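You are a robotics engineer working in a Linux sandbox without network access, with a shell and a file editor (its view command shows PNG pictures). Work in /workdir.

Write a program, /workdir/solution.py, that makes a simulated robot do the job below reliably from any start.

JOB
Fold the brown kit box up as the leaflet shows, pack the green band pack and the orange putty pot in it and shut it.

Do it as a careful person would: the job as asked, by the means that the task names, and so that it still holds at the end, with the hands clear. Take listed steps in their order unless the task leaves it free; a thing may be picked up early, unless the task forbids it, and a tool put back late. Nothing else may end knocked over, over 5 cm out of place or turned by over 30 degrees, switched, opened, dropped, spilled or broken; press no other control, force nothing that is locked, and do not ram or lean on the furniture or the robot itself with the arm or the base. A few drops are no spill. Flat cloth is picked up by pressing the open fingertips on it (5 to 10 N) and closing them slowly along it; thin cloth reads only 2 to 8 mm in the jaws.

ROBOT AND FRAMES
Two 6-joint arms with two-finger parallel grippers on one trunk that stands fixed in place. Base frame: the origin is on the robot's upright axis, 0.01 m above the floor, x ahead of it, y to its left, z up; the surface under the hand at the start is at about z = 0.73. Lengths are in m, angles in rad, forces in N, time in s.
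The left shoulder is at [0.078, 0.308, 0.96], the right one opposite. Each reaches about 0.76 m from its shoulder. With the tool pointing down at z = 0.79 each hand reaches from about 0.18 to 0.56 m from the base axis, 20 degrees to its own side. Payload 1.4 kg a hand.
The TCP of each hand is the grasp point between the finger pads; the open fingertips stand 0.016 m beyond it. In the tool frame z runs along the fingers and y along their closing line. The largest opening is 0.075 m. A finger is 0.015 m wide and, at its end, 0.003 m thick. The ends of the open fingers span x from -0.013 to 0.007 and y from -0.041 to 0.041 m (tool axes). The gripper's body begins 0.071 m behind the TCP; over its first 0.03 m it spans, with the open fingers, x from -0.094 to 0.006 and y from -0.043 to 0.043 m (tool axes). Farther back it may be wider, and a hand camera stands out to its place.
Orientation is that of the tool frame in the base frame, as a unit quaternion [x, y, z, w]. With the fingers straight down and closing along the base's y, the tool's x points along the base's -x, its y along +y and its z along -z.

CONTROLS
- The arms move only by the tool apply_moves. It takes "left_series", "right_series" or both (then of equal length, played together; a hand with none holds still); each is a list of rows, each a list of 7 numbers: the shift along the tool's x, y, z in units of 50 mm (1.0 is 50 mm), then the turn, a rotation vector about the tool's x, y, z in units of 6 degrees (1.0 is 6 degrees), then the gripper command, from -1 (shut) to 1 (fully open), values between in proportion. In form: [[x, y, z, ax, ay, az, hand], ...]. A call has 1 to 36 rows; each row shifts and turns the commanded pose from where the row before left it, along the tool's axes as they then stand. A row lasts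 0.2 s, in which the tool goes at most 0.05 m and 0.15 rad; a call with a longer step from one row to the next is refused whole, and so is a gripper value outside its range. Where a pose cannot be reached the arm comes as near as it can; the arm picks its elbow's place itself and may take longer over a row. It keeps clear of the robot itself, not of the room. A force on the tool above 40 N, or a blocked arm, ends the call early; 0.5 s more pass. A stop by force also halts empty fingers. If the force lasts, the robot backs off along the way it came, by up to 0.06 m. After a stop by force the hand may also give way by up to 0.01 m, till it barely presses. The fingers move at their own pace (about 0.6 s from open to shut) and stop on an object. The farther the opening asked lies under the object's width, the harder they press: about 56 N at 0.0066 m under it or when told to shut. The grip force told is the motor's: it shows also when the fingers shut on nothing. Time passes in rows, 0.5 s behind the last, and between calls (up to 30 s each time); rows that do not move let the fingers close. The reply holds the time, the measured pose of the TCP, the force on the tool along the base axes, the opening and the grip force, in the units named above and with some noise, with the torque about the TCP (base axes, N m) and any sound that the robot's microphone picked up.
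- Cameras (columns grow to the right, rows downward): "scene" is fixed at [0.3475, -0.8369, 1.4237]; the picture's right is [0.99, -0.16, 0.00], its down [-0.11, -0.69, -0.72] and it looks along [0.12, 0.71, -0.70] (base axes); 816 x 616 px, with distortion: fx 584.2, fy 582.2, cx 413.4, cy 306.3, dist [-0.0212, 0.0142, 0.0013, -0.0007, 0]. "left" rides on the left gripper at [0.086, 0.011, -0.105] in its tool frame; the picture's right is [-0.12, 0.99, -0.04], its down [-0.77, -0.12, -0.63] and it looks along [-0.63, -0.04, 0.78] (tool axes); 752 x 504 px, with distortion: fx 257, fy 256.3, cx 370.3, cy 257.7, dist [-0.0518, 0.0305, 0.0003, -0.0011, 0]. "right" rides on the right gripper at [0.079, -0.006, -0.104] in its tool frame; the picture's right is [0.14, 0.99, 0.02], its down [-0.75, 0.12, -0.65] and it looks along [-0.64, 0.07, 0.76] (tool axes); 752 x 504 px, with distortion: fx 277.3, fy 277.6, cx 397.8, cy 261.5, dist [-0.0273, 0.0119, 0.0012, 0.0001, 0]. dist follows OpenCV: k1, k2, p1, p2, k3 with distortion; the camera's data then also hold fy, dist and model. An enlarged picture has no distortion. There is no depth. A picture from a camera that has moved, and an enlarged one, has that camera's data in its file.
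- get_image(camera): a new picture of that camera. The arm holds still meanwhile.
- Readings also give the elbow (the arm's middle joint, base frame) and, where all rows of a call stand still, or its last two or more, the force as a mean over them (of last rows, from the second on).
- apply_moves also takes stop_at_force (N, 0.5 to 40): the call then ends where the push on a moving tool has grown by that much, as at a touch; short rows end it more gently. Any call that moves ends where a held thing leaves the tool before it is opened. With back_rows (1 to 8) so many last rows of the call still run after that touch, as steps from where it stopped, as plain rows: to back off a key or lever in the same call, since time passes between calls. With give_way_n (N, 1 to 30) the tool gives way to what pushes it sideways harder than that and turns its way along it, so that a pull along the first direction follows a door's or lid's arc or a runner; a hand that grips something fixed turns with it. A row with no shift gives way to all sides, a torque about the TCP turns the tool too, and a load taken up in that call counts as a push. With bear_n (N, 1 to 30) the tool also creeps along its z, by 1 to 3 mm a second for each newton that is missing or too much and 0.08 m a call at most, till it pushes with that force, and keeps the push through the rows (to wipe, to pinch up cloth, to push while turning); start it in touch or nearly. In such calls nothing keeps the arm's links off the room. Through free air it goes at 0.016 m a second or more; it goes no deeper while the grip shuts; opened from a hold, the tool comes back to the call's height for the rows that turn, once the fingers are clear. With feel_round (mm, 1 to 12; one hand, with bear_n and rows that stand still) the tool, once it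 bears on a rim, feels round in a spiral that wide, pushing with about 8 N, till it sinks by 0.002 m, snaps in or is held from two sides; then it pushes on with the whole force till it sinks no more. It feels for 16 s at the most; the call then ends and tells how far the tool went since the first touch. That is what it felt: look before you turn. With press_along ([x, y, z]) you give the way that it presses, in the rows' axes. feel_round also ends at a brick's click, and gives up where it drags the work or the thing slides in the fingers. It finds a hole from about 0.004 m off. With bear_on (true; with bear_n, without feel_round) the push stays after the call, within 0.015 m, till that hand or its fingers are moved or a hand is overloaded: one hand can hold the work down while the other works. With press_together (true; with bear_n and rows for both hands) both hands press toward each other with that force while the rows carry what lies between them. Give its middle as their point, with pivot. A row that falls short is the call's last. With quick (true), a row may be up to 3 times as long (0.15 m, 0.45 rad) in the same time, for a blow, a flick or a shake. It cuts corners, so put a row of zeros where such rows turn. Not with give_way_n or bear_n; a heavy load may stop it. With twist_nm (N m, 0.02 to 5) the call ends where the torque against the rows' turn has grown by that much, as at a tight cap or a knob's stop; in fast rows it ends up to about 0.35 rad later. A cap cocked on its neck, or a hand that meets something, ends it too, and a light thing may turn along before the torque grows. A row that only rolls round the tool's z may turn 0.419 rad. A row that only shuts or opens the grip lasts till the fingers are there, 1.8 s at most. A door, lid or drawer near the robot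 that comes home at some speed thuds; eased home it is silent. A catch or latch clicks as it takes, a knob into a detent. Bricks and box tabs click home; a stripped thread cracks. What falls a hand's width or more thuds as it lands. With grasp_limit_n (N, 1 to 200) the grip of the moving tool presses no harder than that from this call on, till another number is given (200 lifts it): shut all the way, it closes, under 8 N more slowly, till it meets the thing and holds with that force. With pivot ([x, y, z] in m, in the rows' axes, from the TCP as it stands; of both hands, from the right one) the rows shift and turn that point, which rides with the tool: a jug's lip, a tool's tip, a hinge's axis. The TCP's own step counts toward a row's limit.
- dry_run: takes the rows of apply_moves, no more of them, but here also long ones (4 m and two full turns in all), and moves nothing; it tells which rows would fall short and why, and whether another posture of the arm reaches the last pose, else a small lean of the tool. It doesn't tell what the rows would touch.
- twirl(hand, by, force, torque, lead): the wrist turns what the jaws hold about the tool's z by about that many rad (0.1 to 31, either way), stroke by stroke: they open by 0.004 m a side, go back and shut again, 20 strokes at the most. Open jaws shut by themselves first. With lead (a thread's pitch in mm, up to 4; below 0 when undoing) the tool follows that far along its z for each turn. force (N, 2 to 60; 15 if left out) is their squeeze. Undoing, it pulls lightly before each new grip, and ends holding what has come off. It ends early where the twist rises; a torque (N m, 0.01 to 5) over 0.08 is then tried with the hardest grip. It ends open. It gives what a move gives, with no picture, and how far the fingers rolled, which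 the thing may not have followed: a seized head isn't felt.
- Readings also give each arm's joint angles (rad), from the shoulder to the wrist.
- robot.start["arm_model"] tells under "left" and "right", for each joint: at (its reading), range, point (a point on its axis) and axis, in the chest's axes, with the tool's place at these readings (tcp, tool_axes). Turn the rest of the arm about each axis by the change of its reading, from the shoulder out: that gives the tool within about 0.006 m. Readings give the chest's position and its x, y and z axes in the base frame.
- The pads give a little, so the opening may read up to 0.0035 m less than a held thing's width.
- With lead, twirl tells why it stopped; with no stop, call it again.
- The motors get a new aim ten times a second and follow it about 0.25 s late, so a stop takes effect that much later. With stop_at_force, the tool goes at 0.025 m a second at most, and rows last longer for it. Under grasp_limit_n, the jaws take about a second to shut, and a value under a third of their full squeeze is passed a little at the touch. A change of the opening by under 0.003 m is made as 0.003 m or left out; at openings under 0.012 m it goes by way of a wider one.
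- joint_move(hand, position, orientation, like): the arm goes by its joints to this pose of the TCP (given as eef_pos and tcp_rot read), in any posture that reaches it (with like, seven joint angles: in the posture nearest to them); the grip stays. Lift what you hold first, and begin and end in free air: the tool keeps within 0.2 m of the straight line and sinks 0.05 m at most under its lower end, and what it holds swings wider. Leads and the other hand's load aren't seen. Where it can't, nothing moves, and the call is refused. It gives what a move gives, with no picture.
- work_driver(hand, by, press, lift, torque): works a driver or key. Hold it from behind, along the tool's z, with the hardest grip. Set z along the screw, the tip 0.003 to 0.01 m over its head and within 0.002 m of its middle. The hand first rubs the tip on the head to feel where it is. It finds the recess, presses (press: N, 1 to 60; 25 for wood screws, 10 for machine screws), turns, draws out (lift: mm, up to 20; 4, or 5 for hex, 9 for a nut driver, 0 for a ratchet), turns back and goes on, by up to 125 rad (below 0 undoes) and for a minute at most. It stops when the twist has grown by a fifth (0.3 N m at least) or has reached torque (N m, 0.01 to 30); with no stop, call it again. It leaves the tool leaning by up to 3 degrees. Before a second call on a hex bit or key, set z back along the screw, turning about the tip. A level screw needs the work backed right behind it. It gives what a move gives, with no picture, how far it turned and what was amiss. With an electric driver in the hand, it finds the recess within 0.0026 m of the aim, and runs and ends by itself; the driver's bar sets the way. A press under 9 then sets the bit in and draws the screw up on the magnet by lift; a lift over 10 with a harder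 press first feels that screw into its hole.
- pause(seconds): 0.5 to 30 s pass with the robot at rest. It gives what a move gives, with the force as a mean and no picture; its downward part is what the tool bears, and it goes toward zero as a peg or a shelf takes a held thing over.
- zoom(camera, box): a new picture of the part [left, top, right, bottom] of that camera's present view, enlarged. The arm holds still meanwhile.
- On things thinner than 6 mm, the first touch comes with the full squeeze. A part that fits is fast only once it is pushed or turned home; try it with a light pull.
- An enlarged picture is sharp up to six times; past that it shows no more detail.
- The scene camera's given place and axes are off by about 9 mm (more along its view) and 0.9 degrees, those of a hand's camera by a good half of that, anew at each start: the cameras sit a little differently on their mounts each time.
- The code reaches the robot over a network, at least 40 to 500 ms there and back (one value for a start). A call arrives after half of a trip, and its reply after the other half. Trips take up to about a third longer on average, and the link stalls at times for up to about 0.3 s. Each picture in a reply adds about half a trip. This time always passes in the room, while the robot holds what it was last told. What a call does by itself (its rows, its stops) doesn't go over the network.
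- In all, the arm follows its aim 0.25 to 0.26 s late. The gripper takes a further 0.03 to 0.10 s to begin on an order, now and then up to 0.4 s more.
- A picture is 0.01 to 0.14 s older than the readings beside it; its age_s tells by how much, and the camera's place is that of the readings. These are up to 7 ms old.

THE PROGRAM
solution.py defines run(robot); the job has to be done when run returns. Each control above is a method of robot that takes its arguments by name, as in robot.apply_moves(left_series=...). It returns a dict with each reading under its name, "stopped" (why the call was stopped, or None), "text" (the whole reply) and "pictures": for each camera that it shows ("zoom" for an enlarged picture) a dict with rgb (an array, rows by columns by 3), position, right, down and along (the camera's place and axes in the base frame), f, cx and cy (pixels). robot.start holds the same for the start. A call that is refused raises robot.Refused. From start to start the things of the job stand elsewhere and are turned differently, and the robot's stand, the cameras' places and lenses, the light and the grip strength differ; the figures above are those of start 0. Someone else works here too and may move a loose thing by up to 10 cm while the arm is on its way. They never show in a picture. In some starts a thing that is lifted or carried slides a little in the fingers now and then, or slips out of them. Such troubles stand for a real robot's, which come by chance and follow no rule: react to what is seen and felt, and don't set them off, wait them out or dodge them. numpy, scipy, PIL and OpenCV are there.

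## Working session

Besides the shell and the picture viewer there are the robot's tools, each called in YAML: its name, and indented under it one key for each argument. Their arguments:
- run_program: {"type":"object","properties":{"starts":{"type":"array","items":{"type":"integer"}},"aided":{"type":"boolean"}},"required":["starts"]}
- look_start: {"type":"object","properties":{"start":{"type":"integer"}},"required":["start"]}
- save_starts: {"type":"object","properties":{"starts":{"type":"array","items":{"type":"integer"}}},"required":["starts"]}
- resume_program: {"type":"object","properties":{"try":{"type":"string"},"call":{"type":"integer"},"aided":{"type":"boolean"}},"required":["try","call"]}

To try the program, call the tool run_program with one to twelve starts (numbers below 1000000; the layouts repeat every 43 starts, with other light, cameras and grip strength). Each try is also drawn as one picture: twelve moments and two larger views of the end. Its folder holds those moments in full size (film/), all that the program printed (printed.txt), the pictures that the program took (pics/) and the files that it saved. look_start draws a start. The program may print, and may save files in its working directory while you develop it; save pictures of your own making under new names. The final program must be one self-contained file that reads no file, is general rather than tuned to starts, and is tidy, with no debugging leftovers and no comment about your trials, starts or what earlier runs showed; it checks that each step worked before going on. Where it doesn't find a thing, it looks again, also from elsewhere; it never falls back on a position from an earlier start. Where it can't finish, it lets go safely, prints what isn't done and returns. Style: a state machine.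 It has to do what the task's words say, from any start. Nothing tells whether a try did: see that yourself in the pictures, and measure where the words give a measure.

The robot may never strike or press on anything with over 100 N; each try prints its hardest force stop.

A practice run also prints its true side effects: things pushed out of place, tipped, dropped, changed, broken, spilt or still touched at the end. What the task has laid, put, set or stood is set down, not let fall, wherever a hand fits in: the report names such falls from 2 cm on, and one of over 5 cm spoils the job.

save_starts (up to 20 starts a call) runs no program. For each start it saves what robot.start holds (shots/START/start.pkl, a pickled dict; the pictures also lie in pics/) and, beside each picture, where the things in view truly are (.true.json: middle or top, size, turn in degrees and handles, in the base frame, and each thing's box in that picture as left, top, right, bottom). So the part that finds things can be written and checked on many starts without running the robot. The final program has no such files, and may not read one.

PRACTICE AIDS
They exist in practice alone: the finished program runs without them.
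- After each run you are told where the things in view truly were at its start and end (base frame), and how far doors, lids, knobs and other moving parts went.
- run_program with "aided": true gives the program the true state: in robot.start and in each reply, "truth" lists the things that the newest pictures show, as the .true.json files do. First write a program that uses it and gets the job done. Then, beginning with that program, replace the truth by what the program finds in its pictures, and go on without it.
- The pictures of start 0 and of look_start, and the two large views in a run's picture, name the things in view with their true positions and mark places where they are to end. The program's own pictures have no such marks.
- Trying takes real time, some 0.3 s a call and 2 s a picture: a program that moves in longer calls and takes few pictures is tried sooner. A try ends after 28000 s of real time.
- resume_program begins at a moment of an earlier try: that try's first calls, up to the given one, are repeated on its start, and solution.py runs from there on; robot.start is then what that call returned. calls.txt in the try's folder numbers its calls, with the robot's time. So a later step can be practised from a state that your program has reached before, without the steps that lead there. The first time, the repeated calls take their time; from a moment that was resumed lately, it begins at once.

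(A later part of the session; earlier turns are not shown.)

run_program:
  starts: [1,2,4,6,7,8,9,10,12,13]
  aided: true

```text
start 1: the program ran to its end; ended at 1775 s after 738 calls; force stops 0; side effects: none; picture: runs/081_start1/film.png
truly, at the start (base frame, m): brown kit box middle [0.369, -0.184, 0.747], turned 178.0 degrees; green band pack middle [0.562, 0.032, 0.764], turned 136.0 degrees; brown kit box inside top [0.369, -0.186, 0.749], turned 178.0 degrees; orange putty pot middle [0.577, -0.098, 0.767], turned 116.0 degrees; blue plug middle [0.243, 0.411, 0.762], turned 87.0 degrees; red plug middle [0.241, 0.38, 0.762], turned -91.0 degrees; black plug middle [0.24, 0.349, 0.762], turned 87.0 degrees; yellow plug middle [0.239, 0.318, 0.762], turned 87.0 degrees; brown kit box back wall middle [0.365, -0.292, 0.747], turned to 0.1 degrees (shut 90.0, open 0.0); brown kit box right side middle [0.251, -0.179, 0.747], turned to 0.0 degrees (shut 90.0, open 0.0); brown kit box right back ear middle [0.247, -0.287, 0.747], turned to 0.0 degrees (shut 90.0, open 0.0); green plug middle [0.238, 0.288, 0.762], turned 87.0 degrees; brown kit box front wall middle [0.373, -0.076, 0.747], turned to -0.0 degrees (shut 90.0, open 0.0); blue lead middle [0.471, 0.402, 0.758]; suction unit middle [0.333, 0.195, 0.804], turned 178.0 degrees; red lead middle [0.47, 0.371, 0.758]
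truly, at the end (base frame, m): brown kit box middle [0.391, -0.022, 0.747], turned -177.0 degrees; green band pack middle [0.355, -0.028, 0.757], turned 74.0 degrees; brown kit box inside top [0.391, -0.024, 0.748], turned -177.0 degrees; orange putty pot middle [0.421, -0.024, 0.761], turned 147.0 degrees; blue plug middle [0.243, 0.411, 0.762], turned 87.0 degrees; red plug middle [0.241, 0.38, 0.762], turned -91.0 degrees; black plug middle [0.24, 0.349, 0.762], turned 87.0 degrees; blue shorts middle [0.347, -0.616, 0.778], its own corners (two of the hem, then the upper outer ends) [[0.295, -0.602, 0.747], [0.295, -0.725, 0.747], [0.402, -0.745, 0.75], [0.439, -0.6, 0.748]], the middle of its top edge [0.359, -0.697, 0.747], 18% lying open; yellow plug middle [0.239, 0.318, 0.762], turned 87.0 degrees; blue lead middle [0.471, 0.402, 0.758]; red lead middle [0.47, 0.371, 0.758]; black lead middle [0.469, 0.339, 0.758]; suction unit middle [0.333, 0.195, 0.804], turned 178.0 degrees; yellow lead middle [0.468, 0.309, 0.758]; green lead middle [0.466, 0.278, 0.758]; electrotherapy board middle [0.466, 0.28, 0.75], turned 178.0 degrees
truly, parts that move: brown kit box back wall turns from 90 (shut) to 0 (open) degrees: 0.1 at the start, -2.4 to 90.6 on the way, 88 at the end; brown kit box right side turns from 90 (shut) to 0 (open) degrees: 0 at the start, 0 to 135.9 on the way, 90.5 at the end; brown kit box right back ear turns from 90 (shut) to 0 (open) degrees: 0 at the start, -2.9 to 159.7 on the way, 93 at the end; brown kit box front wall turns from 90 (shut) to 0 (open) degrees: -0 at the start, -0 to 91.9 on the way, 89.7 at the end; brown kit box left side turns from 90 (shut) to 0 (open) degrees: 0 at the start, 0 to 138.2 on the way, 89.5 at the end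; brown kit box right front ear turns from 90 (shut) to 0 (open) degrees: -0 at the start, -2.9 to 127.5 on the way, 89.6 at the end; brown kit box lid turns from 90 (shut) to 0 (open) degrees: 0.5 at the start, -2.1 to 92.9 on the way, 92.9 at the end; brown kit box left back ear turns from 90 (shut) to 0 (open) degrees: 0 at the start, -7.6 to 160.6 on the way, 92.8 at the end

start 2: the program ran to its end; ended at 1047 s after 500 calls; force stops 0; side effects: none; picture: runs/081_start2/film.png
truly, at the start (base frame, m): brown kit box middle [0.436, -0.22, 0.733], turned -158.0 degrees; green band pack middle [0.61, 0.029, 0.751], turned -65.0 degrees; brown kit box inside top [0.436, -0.222, 0.735], turned -158.0 degrees; orange putty pot middle [0.621, -0.087, 0.754], turned -177.0 degrees; brown kit box right side middle [0.326, -0.264, 0.733], turned to 0.0 degrees (shut 90.0, open 0.0); blue lead middle [0.455, 0.391, 0.745]; brown kit box right back ear middle [0.366, -0.364, 0.734], turned to 0.3 degrees (shut 90.0, open 0.0); red lead middle [0.457, 0.36, 0.745]; brown kit box back wall middle [0.476, -0.321, 0.734], turned to 0.3 degrees (shut 90.0, open 0.0); black lead middle [0.459, 0.328, 0.745]; blue plug middle [0.227, 0.376, 0.749], turned 93.0 degrees; brown kit box right front ear middle [0.286, -0.164, 0.733], turned to 0.3 degrees (shut 90.0, open 0.0); yellow lead middle [0.461, 0.298, 0.745]; brown kit box front wall middle [0.396, -0.12, 0.733], turned to 0.1 degrees (shut 90.0, open 0.0); red plug middle [0.229, 0.345, 0.749], turned -85.0 degrees; black plug middle [0.231, 0.314, 0.749], turned 93.0 degrees
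truly, at the end (base frame, m): brown kit box middle [0.388, -0.14, 0.733], turned -174.0 degrees; green band pack middle [0.61, 0.029, 0.751], turned -65.0 degrees; brown kit box inside top [0.388, -0.141, 0.735], turned -174.0 degrees; orange putty pot middle [0.621, -0.087, 0.754], turned -177.0 degrees; blue plug middle [0.227, 0.376, 0.749], turned 93.0 degrees; brown kit box right lid wing middle [0.303, -0.364, 0.733], turned to 0.1 degrees (shut 90.0, open 0.0); brown kit box lid flap middle [0.42, -0.448, 0.733], turned to 0.0 degrees (shut 90.0, open 0.0); brown kit box lid middle [0.41, -0.35, 0.733], turned to 0.0 degrees (shut 90.0, open 0.0); blue shorts middle [0.432, -0.629, 0.764], its own corners (two of the hem, then the upper outer ends) [[0.382, -0.625, 0.733], [0.398, -0.744, 0.733], [0.507, -0.748, 0.737], [0.521, -0.597, 0.735]], the middle of its top edge [0.458, -0.707, 0.733], 19% lying open; blue lead middle [0.455, 0.391, 0.745]; brown kit box right back ear middle [0.327, -0.223, 0.766], turned to 93.0 degrees (shut 90.0, open 0.0); red lead middle [0.457, 0.36, 0.745]; black lead middle [0.459, 0.328, 0.745]; brown kit box back wall middle [0.399, -0.247, 0.733], turned to -0.0 degrees (shut 90.0, open 0.0); yellow lead middle [0.461, 0.298, 0.745]; brown kit box left lid wing middle [0.517, -0.342, 0.733], turned to 0.1 degrees (shut 90.0, open 0.0)
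truly, parts that move: brown kit box right side turns from 90 (shut) to 0 (open) degrees: 0 at the start, 0 to 136.7 on the way, 76 at the end; brown kit box right back ear turns from 90 (shut) to 0 (open) degrees: 0.3 at the start, -4.3 to 156.8 on the way, 93 at the end; brown kit box back wall turns from 90 (shut) to 0 (open) degrees: 0.3 at the start, -1.2 to 1.2 on the way, -0 at the end; brown kit box right front ear turns from 90 (shut) to 0 (open) degrees: 0.3 at the start, -4.3 to 136.5 on the way, 78.7 at the end; brown kit box front wall turns from 90 (shut) to 0 (open) degrees: 0.1 at the start, -0 to 95.1 on the way, 13 at the end; brown kit box wall top turns from 90 (shut) to 0 (open) degrees: 0 at the start, -0.1 to 70.3 on the way, 20.8 at the end; brown kit box right lid wing turns from 90 (shut) to 0 (open) degrees: 0 at the start, 0 to 0.2 on the way, 0.1 at the end; brown kit box lid turns from 90 (shut) to 0 (open) degrees: 0.9 at the start, -0.2 to 0.9 on the way, 0 at the end
Not done: rolling the front wall over till its tabs click, and all that follows it (the front wall does not stay up).

start 4: the program ran to its end; ended at 1096 s after 492 calls; force stops 0; side effects: none; picture: runs/081_start4/film.png
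truly, at the start (base frame, m): brown kit box middle [0.43, -0.198, 0.734], turned -163.0 degrees; green band pack middle [0.607, 0.01, 0.751], turned -83.0 degrees; brown kit box inside top [0.43, -0.2, 0.735], turned -163.0 degrees; orange putty pot middle [0.64, -0.081, 0.754], turned -60.0 degrees; blue plug middle [0.235, 0.346, 0.749], turned 92.0 degrees; brown kit box right side middle [0.317, -0.234, 0.734], turned to 0.0 degrees (shut 90.0, open 0.0); red plug middle [0.237, 0.315, 0.749], turned -86.0 degrees; brown kit box right front ear middle [0.285, -0.131, 0.734], turned to -0.0 degrees (shut 90.0, open 0.0); black plug middle [0.238, 0.284, 0.749], turned 92.0 degrees; brown kit box right back ear middle [0.35, -0.336, 0.734], turned to 0.0 degrees (shut 90.0, open 0.0); brown kit box front wall middle [0.397, -0.095, 0.734], turned to -0.0 degrees (shut 90.0, open 0.0); yellow plug middle [0.24, 0.253, 0.749], turned 92.0 degrees; brown kit box wall top middle [0.388, -0.067, 0.734], turned to -0.0 degrees (shut 90.0, open 0.0); brown kit box back wall middle [0.462, -0.302, 0.734], turned to -0.0 degrees (shut 90.0, open 0.0); blue lead middle [0.463, 0.359, 0.745]; green plug middle [0.242, 0.222, 0.749], turned 93.0 degrees
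truly, at the end (base frame, m): brown kit box middle [0.387, -0.177, 0.734], turned 176.0 degrees; green band pack middle [0.607, 0.01, 0.751], turned -83.0 degrees; brown kit box inside top [0.387, -0.178, 0.735], turned 176.0 degrees; orange putty pot middle [0.64, -0.081, 0.754], turned -60.0 degrees; brown kit box right lid wing middle [0.266, -0.384, 0.734], turned to 0.2 degrees (shut 90.0, open 0.0); brown kit box lid flap middle [0.366, -0.486, 0.734], turned to 0.1 degrees (shut 90.0, open 0.0); brown kit box lid middle [0.373, -0.388, 0.734], turned to -0.0 degrees (shut 90.0, open 0.0); brown kit box right back ear middle [0.312, -0.251, 0.767], turned to 88.4 degrees (shut 90.0, open 0.0); brown kit box back wall middle [0.38, -0.285, 0.734], turned to 0.0 degrees (shut 90.0, open 0.0); blue shorts middle [0.436, -0.661, 0.765], its own corners (two of the hem, then the upper outer ends) [[0.384, -0.655, 0.734], [0.397, -0.774, 0.734], [0.506, -0.781, 0.737], [0.523, -0.63, 0.735]], the middle of its top edge [0.458, -0.738, 0.734], 19% lying open; brown kit box left lid wing middle [0.48, -0.398, 0.734], turned to 0.2 degrees (shut 90.0, open 0.0); blue lead middle [0.463, 0.359, 0.745]; red lead middle [0.465, 0.328, 0.745]; brown kit box left back ear middle [0.45, -0.256, 0.766], turned to 96.3 degrees (shut 90.0, open 0.0); brown kit box right side middle [0.289, -0.17, 0.76], turned to 74.6 degrees (shut 90.0, open 0.0); suction unit middle [0.346, 0.14, 0.791], turned -177.0 degrees
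truly, parts that move: brown kit box right side turns from 90 (shut) to 0 (open) degrees: 0 at the start, 0 to 137.6 on the way, 74.6 at the end; brown kit box right front ear turns from 90 (shut) to 0 (open) degrees: -0 at the start, -6 to 130.2 on the way, 76.8 at the end; brown kit box right back ear turns from 90 (shut) to 0 (open) degrees: 0 at the start, -6 to 152.3 on the way, 88.4 at the end; brown kit box front wall turns from 90 (shut) to 0 (open) degrees: -0 at the start, -0.3 to 94.2 on the way, 13 at the end; brown kit box wall top turns from 90 (shut) to 0 (open) degrees: -0 at the start, -0.3 to 70 on the way, 14.2 at the end; brown kit box back wall turns from 90 (shut) to 0 (open) degrees: -0 at the start, -1.4 to 2.2 on the way, 0 at the end; brown kit box inner wall turns from 90 (shut) to 0 (open) degrees: -0 at the start, -0 to 121.9 on the way, 23.3 at the end; brown kit box left side turns from 90 (shut) to 0 (open) degrees: 0 at the start, 0 to 135.6 on the way, 78.6 at the end
Not done: rolling the front wall over till its tabs click, and all that follows it (the front wall does not stay up).

start 6: the program ran to its end; ended at 2020 s after 842 calls; force stops 0; side effects: none; picture: runs/081_start6/film.png
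truly, at the start (base frame, m): brown kit box middle [0.45, -0.13, 0.744], turned 175.0 degrees; green band pack middle [0.682, 0.009, 0.761], turned 100.0 degrees; brown kit box inside top [0.45, -0.132, 0.745], turned 175.0 degrees; orange putty pot middle [0.656, -0.105, 0.764], turned -60.0 degrees; suction unit middle [0.395, 0.186, 0.801], turned -178.0 degrees; brown kit box right back ear middle [0.324, -0.228, 0.744], turned to 0.0 degrees (shut 90.0, open 0.0); brown kit box right lid wing middle [0.326, -0.335, 0.744], turned to 0.0 degrees (shut 90.0, open 0.0); brown kit box right side middle [0.332, -0.121, 0.744], turned to 0.0 degrees (shut 90.0, open 0.0); brown kit box right front ear middle [0.341, -0.013, 0.744], turned to -0.0 degrees (shut 90.0, open 0.0); brown kit box back wall middle [0.442, -0.238, 0.744], turned to -0.0 degrees (shut 90.0, open 0.0); green plug middle [0.293, 0.27, 0.759], turned 92.0 degrees; brown kit box lid middle [0.434, -0.34, 0.744], turned to 0.0 degrees (shut 90.0, open 0.0); brown kit box inner wall middle [0.463, 0.037, 0.744], turned to -0.0 degrees (shut 90.0, open 0.0); brown kit box wall top middle [0.461, 0.008, 0.744], turned to -0.0 degrees (shut 90.0, open 0.0); yellow plug middle [0.291, 0.301, 0.759], turned 91.0 degrees; brown kit box front wall middle [0.459, -0.022, 0.744], turned to -0.0 degrees (shut 90.0, open 0.0)
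truly, at the end (base frame, m): brown kit box middle [0.416, 0.044, 0.744], turned -178.0 degrees; green band pack middle [0.377, 0.052, 0.754], turned 86.0 degrees; brown kit box inside top [0.416, 0.042, 0.745], turned -178.0 degrees; orange putty pot middle [0.442, 0.041, 0.757], turned -102.0 degrees; blue plug middle [0.287, 0.394, 0.759], turned 91.0 degrees; red plug middle [0.289, 0.363, 0.759], turned -87.0 degrees; black plug middle [0.29, 0.332, 0.759], turned 92.0 degrees; blue shorts middle [0.473, -0.616, 0.775], its own corners (two of the hem, then the upper outer ends) [[0.422, -0.61, 0.743], [0.434, -0.728, 0.744], [0.543, -0.737, 0.747], [0.562, -0.586, 0.745]], the middle of its top edge [0.495, -0.694, 0.744], 19% lying open; brown kit box lid flap middle [0.426, -0.2, 0.873], turned to 64.2 degrees (shut 90.0, open 0.0); blue lead middle [0.516, 0.404, 0.755]; red lead middle [0.517, 0.372, 0.755]; black lead middle [0.519, 0.341, 0.755]; suction unit middle [0.395, 0.186, 0.801], turned -178.0 degrees; brown kit box right lid wing middle [0.34, -0.141, 0.819], turned to 100.4 degrees (shut 90.0, open 0.0); electrotherapy board middle [0.521, 0.282, 0.747], turned -178.0 degrees; brown kit box lid middle [0.424, -0.148, 0.802], turned to 32.9 degrees (shut 90.0, open 0.0)
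truly, parts that move: brown kit box right back ear turns from 90 (shut) to 0 (open) degrees: 0 at the start, -1.5 to 154.7 on the way, 89.7 at the end; brown kit box right lid wing turns from 90 (shut) to 0 (open) degrees: 0 at the start, 0 to 172 on the way, 100.4 at the end; brown kit box right side turns from 90 (shut) to 0 (open) degrees: 0 at the start, 0 to 135.1 on the way, 89.4 at the end; brown kit box right front ear turns from 90 (shut) to 0 (open) degrees: -0 at the start, -1.6 to 142.8 on the way, 89.6 at the end; brown kit box back wall turns from 90 (shut) to 0 (open) degrees: -0 at the start, -1.6 to 85.2 on the way, 8.3 at the end; brown kit box lid turns from 90 (shut) to 0 (open) degrees: 0 at the start, -0.3 to 76.8 on the way, 32.9 at the end; brown kit box inner wall turns from 90 (shut) to 0 (open) degrees: -0 at the start, -0 to 121.7 on the way, 96.4 at the end; brown kit box wall top turns from 90 (shut) to 0 (open) degrees: -0 at the start, -0.2 to 84 on the way, 82.8 at the end
Not done: shutting the lid, and all that follows it (the box does not look as expected).

start 7: the program ran to its end; ended at 1811 s after 751 calls; force stops 0; side effects: none; picture: runs/081_start7/film.png
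truly, at the start (base frame, m): brown kit box middle [0.295, -0.149, 0.733], turned 176.0 degrees; green band pack middle [0.514, 0.027, 0.751], turned 102.0 degrees; brown kit box inside top [0.295, -0.15, 0.735], turned 176.0 degrees; orange putty pot middle [0.531, -0.071, 0.754], turned 116.0 degrees; red plug middle [0.212, 0.418, 0.749], turned -95.0 degrees; black plug middle [0.208, 0.387, 0.749], turned 83.0 degrees; blue plug middle [0.215, 0.449, 0.749], turned 83.0 degrees; brown kit box back wall middle [0.288, -0.257, 0.733], turned to 0.0 degrees (shut 90.0, open 0.0); yellow plug middle [0.205, 0.357, 0.749], turned 83.0 degrees; brown kit box lid middle [0.281, -0.359, 0.734], turned to 0.5 degrees (shut 90.0, open 0.0); suction unit middle [0.29, 0.227, 0.79], turned 174.0 degrees; green plug middle [0.202, 0.326, 0.749], turned 83.0 degrees; brown kit box left back ear middle [0.405, -0.264, 0.733], turned to -0.0 degrees (shut 90.0, open 0.0); brown kit box left lid wing middle [0.388, -0.37, 0.734], turned to -0.0 degrees (shut 90.0, open 0.0); red lead middle [0.439, 0.393, 0.745]; black lead middle [0.436, 0.362, 0.745]
truly, at the end (base frame, m): brown kit box middle [0.327, -0.019, 0.733], turned 178.0 degrees; green band pack middle [0.291, -0.019, 0.744], turned 92.0 degrees; brown kit box inside top [0.327, -0.021, 0.735], turned 178.0 degrees; orange putty pot middle [0.356, -0.025, 0.747], turned 149.0 degrees; blue shorts middle [0.276, -0.557, 0.763], its own corners (two of the hem, then the upper outer ends) [[0.232, -0.524, 0.733], [0.19, -0.673, 0.733], [0.284, -0.701, 0.736], [0.366, -0.578, 0.735]], the middle of its top edge [0.257, -0.638, 0.733], 19% lying open; blue lead middle [0.442, 0.424, 0.745]; red lead middle [0.439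, 0.393, 0.745]; suction unit middle [0.29, 0.227, 0.79], turned 174.0 degrees; electrotherapy board middle [0.429, 0.302, 0.737], turned 174.0 degrees; muscle stimulator middle [0.548, 0.199, 0.79], turned 174.0 degrees; brown kit box back wall middle [0.324, -0.102, 0.76], turned to 87.8 degrees (shut 90.0, open 0.0)
truly, parts that move: brown kit box back wall turns from 90 (shut) to 0 (open) degrees: 0 at the start, -1.4 to 90.6 on the way, 87.8 at the end; brown kit box lid turns from 90 (shut) to 0 (open) degrees: 0.5 at the start, -4.4 to 93.2 on the way, 93.2 at the end; brown kit box left back ear turns from 90 (shut) to 0 (open) degrees: -0 at the start, -0.1 to 159.8 on the way, 90.6 at the end; brown kit box left lid wing turns from 90 (shut) to 0 (open) degrees: -0 at the start, -0 to 158.4 on the way, 92.8 at the end; brown kit box right lid wing turns from 90 (shut) to 0 (open) degrees: -0 at the start, -0 to 168.5 on the way, 98.8 at the end; brown kit box lid flap turns from 90 (shut) to 0 (open) degrees: 0.1 at the start, -3.3 to 118.1 on the way, 86.6 at the end; brown kit box left side turns from 90 (shut) to 0 (open) degrees: -0 at the start, -0 to 134.2 on the way, 89.4 at the end; brown kit box right side turns from 90 (shut) to 0 (open) degrees: 0 at the start, 0 to 138 on the way, 89.4 at the end

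start 8: the program ran to its end; ended at 1463 s after 567 calls; force stops 0; side effects: none; picture: runs/081_start8/film.png
truly, at the start (base frame, m): brown kit box middle [0.279, -0.178, 0.744], turned 166.0 degrees; green band pack middle [0.519, -0.016, 0.761], turned 83.0 degrees; brown kit box inside top [0.279, -0.18, 0.745], turned 166.0 degrees; orange putty pot middle [0.52, -0.129, 0.764], turned -70.0 degrees; blue plug middle [0.22, 0.37, 0.759], turned 82.0 degrees; red plug middle [0.216, 0.339, 0.759], turned -95.0 degrees; black plug middle [0.213, 0.309, 0.759], turned 83.0 degrees; yellow plug middle [0.209, 0.278, 0.759], turned 82.0 degrees; blue lead middle [0.447, 0.344, 0.755]; red lead middle [0.443, 0.313, 0.755]; green plug middle [0.206, 0.247, 0.759], turned 83.0 degrees; black lead middle [0.44, 0.282, 0.755]; yellow lead middle [0.437, 0.252, 0.755]; brown kit box back wall middle [0.253, -0.283, 0.744], turned to -0.0 degrees (shut 90.0, open 0.0); suction unit middle [0.294, 0.148, 0.801], turned 173.0 degrees; green lead middle [0.433, 0.221, 0.755]
truly, at the end (base frame, m): brown kit box middle [0.356, -0.185, 0.744], turned -171.0 degrees; green band pack middle [0.521, -0.015, 0.761], turned 84.0 degrees; brown kit box inside top [0.356, -0.187, 0.746], turned -171.0 degrees; orange putty pot middle [0.523, -0.128, 0.764], turned -69.0 degrees; blue plug middle [0.22, 0.37, 0.759], turned 82.0 degrees; brown kit box right lid wing middle [0.283, -0.414, 0.744], turned to 0.4 degrees (shut 90.0, open 0.0); brown kit box lid flap middle [0.404, -0.491, 0.744], turned to 0.0 degrees (shut 90.0, open 0.0); blue shorts middle [0.245, -0.656, 0.775], its own corners (two of the hem, then the upper outer ends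) [[0.195, -0.642, 0.744], [0.188, -0.761, 0.744], [0.294, -0.786, 0.747], [0.337, -0.641, 0.746]], the middle of its top edge [0.254, -0.736, 0.744], 19% lying open; brown kit box lid middle [0.389, -0.394, 0.744], turned to -0.0 degrees (shut 90.0, open 0.0); brown kit box right back ear middle [0.3, -0.274, 0.777], turned to 87.5 degrees (shut 90.0, open 0.0); blue lead middle [0.447, 0.344, 0.755]; brown kit box back wall middle [0.373, -0.292, 0.744], turned to -0.0 degrees (shut 90.0, open 0.0); brown kit box right side middle [0.259, -0.2, 0.77], turned to 76.0 degrees (shut 90.0, open 0.0); brown kit box left lid wing middle [0.496, -0.38, 0.744], turned to 0.1 degrees (shut 90.0, open 0.0); brown kit box left back ear middle [0.436, -0.25, 0.776], turned to 92.6 degrees (shut 90.0, open 0.0); suction unit middle [0.294, 0.148, 0.801], turned 173.0 degrees
truly, parts that move: brown kit box back wall turns from 90 (shut) to 0 (open) degrees: -0 at the start, -1.1 to 1.4 on the way, -0 at the end; brown kit box left back ear turns from 90 (shut) to 0 (open) degrees: 0 at the start, 0 to 158.4 on the way, 92.6 at the end; brown kit box lid turns from 90 (shut) to 0 (open) degrees: 0 at the start, -0.1 to 0.6 on the way, -0 at the end; brown kit box left side turns from 90 (shut) to 0 (open) degrees: 0 at the start, 0 to 132.4 on the way, 77.7 at the end; brown kit box left lid wing turns from 90 (shut) to 0 (open) degrees: 0 at the start, 0 to 0.1 on the way, 0.1 at the end; brown kit box right side turns from 90 (shut) to 0 (open) degrees: 0 at the start, 0 to 138 on the way, 76 at the end; brown kit box front wall turns from 90 (shut) to 0 (open) degrees: -0 at the start, -0.6 to 92.4 on the way, 12.5 at the end; brown kit box wall top turns from 90 (shut) to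 0 (open) degrees: -0 at the start, -0.3 to 73.3 on the way, 19.1 at the end
Not done: rolling the front wall over till its tabs click, and all that follows it (the front wall does not stay up).

start 9: the program ran to its end; ended at 1394 s after 680 calls; force stops 0; side effects: none; picture: runs/081_start9/film.png
truly, at the start (base frame, m): brown kit box middle [0.403, -0.193, 0.746], turned -178.0 degrees; green band pack middle [0.657, 0.011, 0.764], turned -90.0 degrees; brown kit box inside top [0.403, -0.195, 0.748], turned -178.0 degrees; orange putty pot middle [0.635, -0.112, 0.767], turned -140.0 degrees; blue plug middle [0.31, 0.4, 0.762], turned 86.0 degrees; red plug middle [0.308, 0.369, 0.762], turned -92.0 degrees; black plug middle [0.307, 0.338, 0.762], turned 86.0 degrees; yellow plug middle [0.305, 0.307, 0.762], turned 86.0 degrees; brown kit box right side middle [0.284, -0.197, 0.746], turned to 0.0 degrees (shut 90.0, open 0.0); brown kit box right back ear middle [0.288, -0.304, 0.746], turned to -0.0 degrees (shut 90.0, open 0.0); green plug middle [0.303, 0.276, 0.762], turned 86.0 degrees; brown kit box back wall middle [0.406, -0.302, 0.746], turned to 0.0 degrees (shut 90.0, open 0.0); brown kit box right front ear middle [0.282, -0.089, 0.746], turned to 0.0 degrees (shut 90.0, open 0.0); brown kit box front wall middle [0.4, -0.085, 0.746], turned to 0.0 degrees (shut 90.0, open 0.0); brown kit box right lid wing middle [0.301, -0.411, 0.747], turned to -0.0 degrees (shut 90.0, open 0.0); brown kit box wall top middle [0.399, -0.055, 0.746], turned to 0.0 degrees (shut 90.0, open 0.0)
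truly, at the end (base frame, m): brown kit box middle [0.401, -0.131, 0.746], turned -175.0 degrees; green band pack middle [0.657, 0.011, 0.764], turned -90.0 degrees; brown kit box inside top [0.401, -0.133, 0.748], turned -175.0 degrees; orange putty pot middle [0.635, -0.112, 0.767], turned -140.0 degrees; brown kit box right lid wing middle [0.313, -0.354, 0.746], turned to 0.2 degrees (shut 90.0, open 0.0); brown kit box lid flap middle [0.429, -0.439, 0.746], turned to 0.0 degrees (shut 90.0, open 0.0); blue shorts middle [0.4, -0.625, 0.777], its own corners (two of the hem, then the upper outer ends) [[0.351, -0.607, 0.746], [0.343, -0.732, 0.746], [0.449, -0.757, 0.75], [0.493, -0.613, 0.748]], the middle of its top edge [0.408, -0.706, 0.746], 19% lying open; brown kit box lid middle [0.42, -0.341, 0.746], turned to 0.0 degrees (shut 90.0, open 0.0); brown kit box right back ear middle [0.343, -0.215, 0.776], turned to 89.9 degrees (shut 90.0, open 0.0); brown kit box back wall middle [0.411, -0.239, 0.746], turned to -0.0 degrees (shut 90.0, open 0.0); brown kit box left lid wing middle [0.527, -0.335, 0.746], turned to 0.1 degrees (shut 90.0, open 0.0); blue lead middle [0.538, 0.387, 0.758]; suction unit middle [0.397, 0.183, 0.803], turned 177.0 degrees; red lead middle [0.537, 0.356, 0.758]; brown kit box right side middle [0.307, -0.14, 0.773], turned to 83.4 degrees (shut 90.0, open 0.0); brown kit box left back ear middle [0.478, -0.2, 0.78], turned to 93.9 degrees (shut 90.0, open 0.0)
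truly, parts that move: brown kit box right side turns from 90 (shut) to 0 (open) degrees: 0 at the start, 0 to 140.2 on the way, 83.4 at the end; brown kit box right back ear turns from 90 (shut) to 0 (open) degrees: -0 at the start, -11.5 to 155.2 on the way, 89.9 at the end; brown kit box back wall turns from 90 (shut) to 0 (open) degrees: 0 at the start, -11.2 to 1.3 on the way, -0 at the end; brown kit box right front ear turns from 90 (shut) to 0 (open) degrees: 0 at the start, -11.5 to 129.6 on the way, 82.2 at the end; brown kit box front wall turns from 90 (shut) to 0 (open) degrees: 0 at the start, 0 to 96.9 on the way, 51.8 at the end; brown kit box right lid wing turns from 90 (shut) to 0 (open) degrees: -0 at the start, -0 to 0.2 on the way, 0.2 at the end; brown kit box wall top turns from 90 (shut) to 0 (open) degrees: 0 at the start, -0.1 to 59.6 on the way, 29.6 at the end; brown kit box lid turns from 90 (shut) to 0 (open) degrees: 0.5 at the start, -5.5 to 2.1 on the way, 0 at the end
Not done: rolling the front wall over till its tabs click, and all that follows it (the tabs do not click).

start 10: the program ran to its end; ended at 1353 s after 616 calls; force stops 0; side effects: none; picture: runs/081_start10/film.png
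truly, at the start (base frame, m): brown kit box middle [0.431, -0.194, 0.745], turned 175.0 degrees; green band pack middle [0.686, -0.003, 0.762], turned -87.0 degrees; brown kit box inside top [0.431, -0.195, 0.746], turned 175.0 degrees; orange putty pot middle [0.675, -0.12, 0.765], turned -61.0 degrees; blue plug middle [0.317, 0.375, 0.76], turned 91.0 degrees; red plug middle [0.318, 0.344, 0.76], turned -87.0 degrees; black plug middle [0.319, 0.313, 0.76], turned 91.0 degrees; yellow plug middle [0.32, 0.282, 0.76], turned 91.0 degrees; green plug middle [0.321, 0.252, 0.76], turned 92.0 degrees; brown kit box right side middle [0.313, -0.182, 0.745], turned to 0.0 degrees (shut 90.0, open 0.0); brown kit box right back ear middle [0.303, -0.29, 0.745], turned to 0.0 degrees (shut 90.0, open 0.0); brown kit box back wall middle [0.421, -0.301, 0.745], turned to -0.0 degrees (shut 90.0, open 0.0); brown kit box right front ear middle [0.324, -0.075, 0.745], turned to -0.0 degrees (shut 90.0, open 0.0); brown kit box right lid wing middle [0.304, -0.397, 0.745], turned to 0.0 degrees (shut 90.0, open 0.0); brown kit box front wall middle [0.441, -0.086, 0.745], turned to -0.0 degrees (shut 90.0, open 0.0); brown kit box lid middle [0.411, -0.404, 0.745], turned to 0.0 degrees (shut 90.0, open 0.0)
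truly, at the end (base frame, m): brown kit box middle [0.423, -0.15, 0.745], turned -172.0 degrees; green band pack middle [0.686, -0.003, 0.762], turned -87.0 degrees; brown kit box inside top [0.423, -0.151, 0.746], turned -172.0 degrees; orange putty pot middle [0.675, -0.12, 0.765], turned -61.0 degrees; blue plug middle [0.317, 0.375, 0.76], turned 91.0 degrees; brown kit box right lid wing middle [0.347, -0.377, 0.745], turned to 0.3 degrees (shut 90.0, open 0.0); red plug middle [0.318, 0.344, 0.76], turned -87.0 degrees; brown kit box lid flap middle [0.466, -0.456, 0.745], turned to 0.1 degrees (shut 90.0, open 0.0); brown kit box lid middle [0.452, -0.359, 0.745], turned to -0.1 degrees (shut 90.0, open 0.0); brown kit box right back ear middle [0.366, -0.234, 0.776], turned to 94.6 degrees (shut 90.0, open 0.0); blue shorts middle [0.492, -0.636, 0.776], its own corners (two of the hem, then the upper outer ends) [[0.441, -0.629, 0.744], [0.451, -0.748, 0.744], [0.56, -0.758, 0.748], [0.581, -0.608, 0.746]], the middle of its top edge [0.513, -0.714, 0.744], 19% lying open; brown kit box back wall middle [0.438, -0.257, 0.745], turned to 0.0 degrees (shut 90.0, open 0.0); blue lead middle [0.545, 0.383, 0.756]; red lead middle [0.547, 0.352, 0.756]; brown kit box right side middle [0.327, -0.163, 0.771], turned to 78.9 degrees (shut 90.0, open 0.0); brown kit box left lid wing middle [0.559, -0.347, 0.745], turned to 0.1 degrees (shut 90.0, open 0.0)
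truly, parts that move: brown kit box right side turns from 90 (shut) to 0 (open) degrees: 0 at the start, 0 to 135.6 on the way, 78.9 at the end; brown kit box right back ear turns from 90 (shut) to 0 (open) degrees: 0 at the start, -2.3 to 161.7 on the way, 94.6 at the end; brown kit box back wall turns from 90 (shut) to 0 (open) degrees: -0 at the start, -1.4 to 1.2 on the way, 0 at the end; brown kit box right front ear turns from 90 (shut) to 0 (open) degrees: -0 at the start, -2.3 to 138.7 on the way, 79.7 at the end; brown kit box right lid wing turns from 90 (shut) to 0 (open) degrees: 0 at the start, 0 to 0.3 on the way, 0.3 at the end; brown kit box front wall turns from 90 (shut) to 0 (open) degrees: -0 at the start, -0 to 94.8 on the way, 14 at the end; brown kit box lid turns from 90 (shut) to 0 (open) degrees: 0 at the start, -0.4 to 0.6 on the way, -0.1 at the end; brown kit box wall top turns from 90 (shut) to 0 (open) degrees: -0 at the start, -0.1 to 72.8 on the way, 22.4 at the end
Not done: rolling the front wall over till its tabs click, and all that follows it (the front wall does not stay up).

start 12: the program ran to its end; ended at 1735 s after 707 calls; force stops 0; side effects: none; picture: runs/081_start12/film.png
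truly, at the start (base frame, m): brown kit box middle [0.48, -0.078, 0.747], turned -152.0 degrees; green band pack middle [0.686, 0.11, 0.765], turned -92.0 degrees; brown kit box inside top [0.481, -0.08, 0.749], turned -152.0 degrees; orange putty pot middle [0.701, 0.01, 0.768], turned 167.0 degrees; blue plug middle [0.334, 0.462, 0.763], turned 92.0 degrees; red plug middle [0.335, 0.431, 0.763], turned -86.0 degrees; black plug middle [0.337, 0.4, 0.763], turned 92.0 degrees; yellow plug middle [0.339, 0.369, 0.763], turned 92.0 degrees; green plug middle [0.34, 0.338, 0.763], turned 93.0 degrees; suction unit middle [0.444, 0.255, 0.804], turned -177.0 degrees; blue shorts middle [0.53, -0.546, 0.779], its own corners (two of the hem, then the upper outer ends) [[0.479, -0.54, 0.747], [0.492, -0.659, 0.747], [0.6, -0.666, 0.751], [0.618, -0.516, 0.749]], the middle of its top edge [0.553, -0.624, 0.747], 19% lying open; brown kit box right lid wing middle [0.486, -0.318, 0.747], turned to 0.0 degrees (shut 90.0, open 0.0); brown kit box right back ear middle [0.427, -0.229, 0.747], turned to 0.0 degrees (shut 90.0, open 0.0); blue lead middle [0.562, 0.474, 0.759]; red lead middle [0.564, 0.443, 0.759]; black lead middle [0.566, 0.411, 0.759]
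truly, at the end (base frame, m): brown kit box middle [0.397, 0.031, 0.747], turned -174.0 degrees; green band pack middle [0.438, 0.046, 0.758], turned 112.0 degrees; brown kit box inside top [0.397, 0.029, 0.749], turned -174.0 degrees; orange putty pot middle [0.374, 0.021, 0.761], turned -152.0 degrees; blue plug middle [0.334, 0.462, 0.763], turned 92.0 degrees; red plug middle [0.335, 0.431, 0.763], turned -86.0 degrees; black plug middle [0.337, 0.4, 0.763], turned 92.0 degrees; blue shorts middle [0.53, -0.546, 0.779], its own corners (two of the hem, then the upper outer ends) [[0.479, -0.54, 0.747], [0.492, -0.659, 0.747], [0.6, -0.666, 0.751], [0.618, -0.516, 0.749]], the middle of its top edge [0.553, -0.624, 0.747], 19% lying open; suction unit middle [0.444, 0.255, 0.804], turned -177.0 degrees; blue lead middle [0.562, 0.474, 0.759]; red lead middle [0.564, 0.443, 0.759]; black lead middle [0.566, 0.411, 0.759]; yellow lead middle [0.568, 0.381, 0.759]; electrotherapy board middle [0.569, 0.352, 0.751], turned -177.0 degrees; brown kit box wall top middle [0.388, 0.109, 0.801], turned to 84.6 degrees (shut 90.0, open 0.0); brown kit box right front ear middle [0.327, 0.102, 0.774], turned to 89.6 degrees (shut 90.0, open 0.0)
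truly, parts that move: brown kit box right lid wing turns from 90 (shut) to 0 (open) degrees: 0 at the start, 0 to 162.3 on the way, 95.5 at the end; brown kit box right back ear turns from 90 (shut) to 0 (open) degrees: 0 at the start, -5.3 to 164.8 on the way, 92 at the end; brown kit box back wall turns from 90 (shut) to 0 (open) degrees: -0 at the start, -1.4 to 90.7 on the way, 88 at the end; brown kit box right side turns from 90 (shut) to 0 (open) degrees: 0 at the start, 0 to 137.2 on the way, 89.9 at the end; brown kit box front wall turns from 90 (shut) to 0 (open) degrees: -0 at the start, -0 to 94.4 on the way, 89.5 at the end; brown kit box left side turns from 90 (shut) to 0 (open) degrees: 0 at the start, 0 to 131.7 on the way, 89.7 at the end; brown kit box left back ear turns from 90 (shut) to 0 (open) degrees: 0 at the start, 0 to 170.3 on the way, 92 at the end; brown kit box wall top turns from 90 (shut) to 0 (open) degrees: -0 at the start, -0.2 to 86.3 on the way, 84.6 at the end

start 13: the program ran to its end; ended at 868 s after 436 calls; force stops 0; side effects: none; picture: runs/081_start13/film.png
truly, at the start (base frame, m): brown kit box middle [0.397, -0.136, 0.74], turned 145.0 degrees; green band pack middle [0.637, 0.04, 0.758], turned -50.0 degrees; brown kit box inside top [0.396, -0.137, 0.742], turned 145.0 degrees; orange putty pot middle [0.635, -0.067, 0.761], turned -7.0 degrees; brown kit box back wall middle [0.335, -0.225, 0.74], turned to -0.0 degrees (shut 90.0, open 0.0); blue plug middle [0.256, 0.432, 0.756], turned 90.0 degrees; red plug middle [0.256, 0.401, 0.756], turned -88.0 degrees; brown kit box right back ear middle [0.239, -0.157, 0.74], turned to 0.0 degrees (shut 90.0, open 0.0); black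 plug middle [0.257, 0.37, 0.756], turned 90.0 degrees; brown kit box right side middle [0.299, -0.069, 0.74], turned to 0.0 degrees (shut 90.0, open 0.0); yellow plug middle [0.257, 0.339, 0.756], turned 90.0 degrees; brown kit box left back ear middle [0.433, -0.291, 0.74], turned to 0.0 degrees (shut 90.0, open 0.0); brown kit box lid middle [0.277, -0.31, 0.74], turned to -0.0 degrees (shut 90.0, open 0.0); brown kit box left side middle [0.494, -0.203, 0.74], turned to -0.0 degrees (shut 90.0, open 0.0); green plug middle [0.258, 0.308, 0.756], turned 91.0 degrees; brown kit box right lid wing middle [0.186, -0.251, 0.74], turned to 0.0 degrees (shut 90.0, open 0.0)
truly, at the end (base frame, m): brown kit box middle [0.395, -0.112, 0.741], turned -177.0 degrees; green band pack middle [0.637, 0.04, 0.758], turned -50.0 degrees; brown kit box inside top [0.396, -0.114, 0.742], turned -177.0 degrees; orange putty pot middle [0.635, -0.067, 0.761], turned -7.0 degrees; blue plug middle [0.256, 0.432, 0.756], turned 90.0 degrees; red plug middle [0.256, 0.401, 0.756], turned -88.0 degrees; black plug middle [0.257, 0.37, 0.756], turned 90.0 degrees; blue shorts middle [0.415, -0.582, 0.772], its own corners (two of the hem, then the upper outer ends) [[0.364, -0.574, 0.74], [0.372, -0.694, 0.74], [0.481, -0.705, 0.744], [0.504, -0.555, 0.742]], the middle of its top edge [0.434, -0.66, 0.74], 19% lying open; brown kit box right lid wing middle [0.3, -0.333, 0.741], turned to 0.4 degrees (shut 90.0, open 0.0); brown kit box lid flap middle [0.413, -0.422, 0.741], turned to 0.0 degrees (shut 90.0, open 0.0); blue lead middle [0.484, 0.436, 0.752]; suction unit middle [0.358, 0.222, 0.797], turned -179.0 degrees; red lead middle [0.485, 0.405, 0.752]; brown kit box lid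 middle [0.407, -0.323, 0.74], turned to 0.0 degrees (shut 90.0, open 0.0); black lead middle [0.486, 0.373, 0.752]; brown kit box right back ear middle [0.33, -0.193, 0.774], turned to 92.4 degrees (shut 90.0, open 0.0)
truly, parts that move: brown kit box back wall turns from 90 (shut) to 0 (open) degrees: -0 at the start, -1.8 to 1.4 on the way, -0 at the end; brown kit box right back ear turns from 90 (shut) to 0 (open) degrees: 0 at the start, -4.6 to 159.3 on the way, 92.4 at the end; brown kit box right side turns from 90 (shut) to 0 (open) degrees: 0 at the start, 0 to 136.9 on the way, 75.4 at the end; brown kit box left back ear turns from 90 (shut) to 0 (open) degrees: 0 at the start, -2.3 to 149.9 on the way, 87.2 at the end; brown kit box lid turns from 90 (shut) to 0 (open) degrees: -0 at the start, -0.7 to 0.7 on the way, 0 at the end; brown kit box left side turns from 90 (shut) to 0 (open) degrees: -0 at the start, -0 to 135.6 on the way, 79 at the end; brown kit box right lid wing turns from 90 (shut) to 0 (open) degrees: 0 at the start, 0 to 0.4 on the way, 0.4 at the end; brown kit box front wall turns from 90 (shut) to 0 (open) degrees: -0 at the start, -0 to 96.8 on the way, 13.8 at the end
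Not done: rolling the front wall over till its tabs click, and all that follows it (the front wall does not stay up).
```

```bash
cd /workdir; cat L; for s in 13 2; do echo == $s; a=$(grep -m1 -n "CK front" runs/081_start$s/log.txt | sed -E 's/.*#([0-9]+) .*/\1/'); ./L 081:$s $a | cut -c1-190; done
```

```text
#!/usr/bin/env python3
"""compact log: ./L [rundir-prefix] [from-call] [to-call]"""
import sys,glob,re
a=sys.argv[1:];V='-v' in a;a=[x for x in a if x!='-v']
if a and ':' in a[0]: a[0]=a[0].replace(':','_start')
d=sorted(glob.glob('/workdir/runs/'+(a[0] if a and a[0]!='.' else '')+('' if a and '_' in a[0] else '*')))[-1]
lo=int(a[1]) if len(a)>1 else 0;hi=int(a[2]) if len(a)>2 else 1e9
out=[];n=0
for l in open(d+'/log.txt').read().split('\n'):
    m=re.match(r'#(\d+) (.*)',l)
    if m: n=int(m[1])
    if not lo<=n<=hi or not V and (' tip ' in l or ' drive ' in l or ' stand ' in l and float(l.split()[-2])>0) or 'Peer' in l or re.search(r' felt -?[01]\.',l) or re.match(r'\s*[~^]+$',l) or l.startswith('    '): continue
    l=re.sub(r'\s+',' ',l).replace('[ ','[').replace(' ]',']').replace('. ',' ').replace('.]',']')
    if not V: l=re.sub(r' Hold .*|planned | x \[.*?\]','',l)
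    if m and m[2].startswith('CK') and out: out[-1]+=' CK'+(m[1] if not out[-1].startswith('#'+m[1]+' ') else '')
    elif m and re.match(r't[\d.]+ ?(\w+=|$)',m[2]) and out: out[-1]+=' '+' '.join(m[2].split()[1:])
    elif m and m[2].startswith('drive') and out and ' drive' in out[-1]: out[-1]+=' |'+m[2][5:]
    elif l.startswith(' File'): out[-1]+=' >'+l.split(' in ')[-1]+':'+l.split('line ')[1].split(',')[0]
    else: out.append(l[:260])
if not V:
    def dull(l):
        m=re.match(r'#\d+ fit \w+ ([\d.]+) \S+ \S+ \S+( d \S+ \S+ \S+ \S+)? *$',l);return m and float(m[1])>.6
    out=[re.sub(r' \[\d+ -?\d+\] -?\d+ d',' d',l) for l in out if not dull(l)]
print(d);print('\n'.join(out))
== 13
/workdir/runs/081_start13
#210 fit l 0.79 d [-3 4 -4] 0 nfe=80/78 CK CK
#210 Prise left inner at-9 f1 p1 g59
#236 fit l 0.80 d [-3 6 -2] 0 front=2/-0 rim=8~5/12 inner=6~5/6 CK
#236 stand [404 -97 7] -14.3 0
#236 roomiest 18.3 1 Grip right near at0 f1 p2 g0
#245 fit rs 0.76 d [2 4 -3] 0 near=76/81
#245 roomiest 9.7 10 Push left inner at-4 f1 p-1 g58
#247 fit r 0.75 d [1 5 -3] 0 near=76/81
#256 fit l 0.78 d [-3 5 -2] 0 near=76/81
#259 lowered 2
#268 fit l 0.73 d [1 3 -1] 0 front=44/47 rim=18~5/16 inner=12~5/9 CK
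#268 Clasp left inner at12 f1 p2 g0
#268 Roll left inner at12 f1 p2 g0
#273 lowered 3
#275 A front=91 rim=23 inner=14 near=76 far=69 nfe=95 ffe=98
#283 A front=97 rim=44 inner=27 near=75 far=76 nfe=123 ffe=121
#294 A front=94 rim=45 inner=40 near=81 far=81 nfe=114 ffe=114
#308 A front=89 rim=40 inner=109 near=86 far=86 nfe=90 ffe=90
#311 A front=90 rim=46 inner=122 near=87 far=87 nfe=90 ffe=90
#315 fit r 0.77 d [0 6 -7] 0 tilt1 near=97/88 nfe=76~10/90 far=74~7/88
#324 roomiest 5.9 21
#326 fit l 0.78 d [4 5 -0] 1 near=97/88 nfe=82/90 nbe=88~4/92
#327 A front=90 rim=58 inner=120
#331 A front=90 rim=68 inner=112
#336 A front=89 rim=71 inner=96
#341 A front=88 rim=67 inner=85
#346 A front=87 rim=59 inner=71
#351 TROUBLE the tabs have not clicked
#360 fit lr 0.82 d [0 4 -2] 1 front=58/56 rim=43~4/40 inner=66~3/69
#360 item green 1.0 [632 47 747] 132
#360 item orang 1.0 [639 -63 747] 0
#360 roomiest 15.6 1 Grip left near at-0 f-1 p4 g0
#364 fit l 0.85 d [0 3 -3] 1 rim=44~3/40
#369 fit ls 0.87 d [-1 3 -2] 1 rim=45~3/40 inner=64/69
#369 Unroll left inner at0 f1 p-6 g0
#373 fit r 0.87 d [-2 3 -2] 1 inner=64/69
#382 fit l 0.78 d [-1 5 -1] 1 rim=45~3/40 inner=64/69
#385 lowered 4
#388 A front=-0 rim=3 inner=-3 near=81 far=79 nfe=78 ffe=82
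#390 fit l 0.88 d [-3 3 -1] 0 front=12/13 rim=20~5/15 inner=12~5/16 CK
#390 Push left inner at5 f1 p-3 g48
#392 fit l 0.83 d [-3 3 -0] 0 rim=19~5/15
#395 lowered 2
#404 fit l 0.80 d [-2 4 -0] 1 front=14/13 rim=23~5/18 inner=11~5/20 near=83/78 CK
#404 Push left inner at5 f1 p-2 g44
#406 fit l 0.85 d [-2 4 -0] 1 rim=23~5/18 inner=12~5/20 near=83/78
#409 lowered 2
#418 fit l 0.83 d [-2 4 -0] 1 front=15/14 rim=25~5/18 inner=11~5/21 near=83/76 CK
#418 Push left inner at5 f1 p-3 g48
#420 fit l 0.84 d [-2 4 -0] 1 rim=24~5/18 inner=12~5/21 near=83/76
#423 lowered 2
#432 fit l 0.81 d [-2 4 -0] 1 front=14/14 rim=25~5/18 inner=13~5/21 near=83/75 CK

== 2
/workdir/runs/081_start2
#296 fit l 0.89 d [0 -4 2] -1 nfe=82/79 CK CK
#296 Prise left inner at0 f1 p3 g62
#315 felt 3.2
#321 fit l 0.88 d [1 -1 2] -1 front=1/0 rim=9~5/12 inner=7~5/5 CK
#321 Push left inner at-12 f1 p-9 g40
#335 lowered 3
#345 fit l 0.78 d [0 -4 2] -1 front=41/40 rim=20~5/23 inner=11~5/9 CK
#345 Clasp left inner at17 f1 p-13 g0
#345 Roll left inner at17 f1 p-13 g0
#350 lowered 2
#352 A front=77 rim=42 inner=17 near=72 far=72 nfe=85 ffe=85
#361 A front=95 rim=42 inner=37 near=79 far=79 nfe=117 ffe=117
#373 TEXT stopped in row 1 (left hand): the held thing left the tool; the commanded pose is now the measured one ['stopped in row 1 (left hand): the held thing left the tool; the commanded p
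#376 A front=89 rim=38 inner=109 near=85 far=85 nfe=90 ffe=90
#379 A front=90 rim=42 inner=116 near=86 far=86 nfe=90 ffe=90
#383 fit r 0.79 d [0 0 1] -2 rim=58/47
#385 fit r 0.73 d [1 -1 2] -1 rim=58/49
#390 roomiest 7.4 18
#394 A front=90 rim=57 inner=121
#398 A front=90 rim=69 inner=110
#403 A front=90 rim=69 inner=109
#408 A front=90 rim=70 inner=108
#413 A front=90 rim=70 inner=107
#418 TROUBLE the tabs have not clicked
#427 fit lr 0.83 d [3 -6 1] -1 front=54/54 rim=48/38 inner=62/70 ffe=77~4/81
#427 item green 1.0 [616 21 742] 114
#427 item orang 1.0 [628 -97 742] 0
#427 roomiest 14.6 1 Grip right far at2 f-1 p6 g0
#429 fit r 0.75 d [3 -7 1] -1 rim=47/38 inner=63/70 ffe=77~4/81
#434 fit rs 0.77 d [4 -10 1] -1 rim=47/38 inner=62/70
#434 Unroll left inner at-4 f1 p-16 g0
#437 fit r 0.70 d [1 -6 1] -1 rim=47/38 inner=61/70
#445 fit l 0.80 d [2 -6 1] -1 rim=48/38 inner=61/70
#448 lowered 4
#451 A front=-0 rim=6 inner=-7 near=79 far=78 nfe=79 ffe=77
#453 fit l 0.87 d [-1 -6 1] -1 front=13/13 rim=9~5/17 inner=19~5/12 CK
#453 Push left inner at-6 f1 p-5 g40
#455 fit l 0.83 d [-1 -5 1] -1 rim=10~5/17 inner=19~5/12
#458 lowered 3
#467 fit l 0.64 d [-1 -5 1] -1 front=14/13 rim=23~5/21 inner=12~10/18 near=82/77 far=81/75 CK
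#467 Push left inner at-6 f1 p-5 g40
#469 fit l 0.72 d [-0 -4 1] -1 inner=14~4/18 near=82/77 far=81/75
#472 lowered 3
#482 fit l 0.83 d [0 -4 1] -1 front=14/13 rim=20~4/20 inner=16~4/18 nbe=97/93 CK
#482 Push left inner at-6 f1 p-5 g40
#487 lowered 4
#496 fit l 0.83 d [0 -4 1] -1 front=15/13 rim=25~5/21 inner=11~5/18 CK
```

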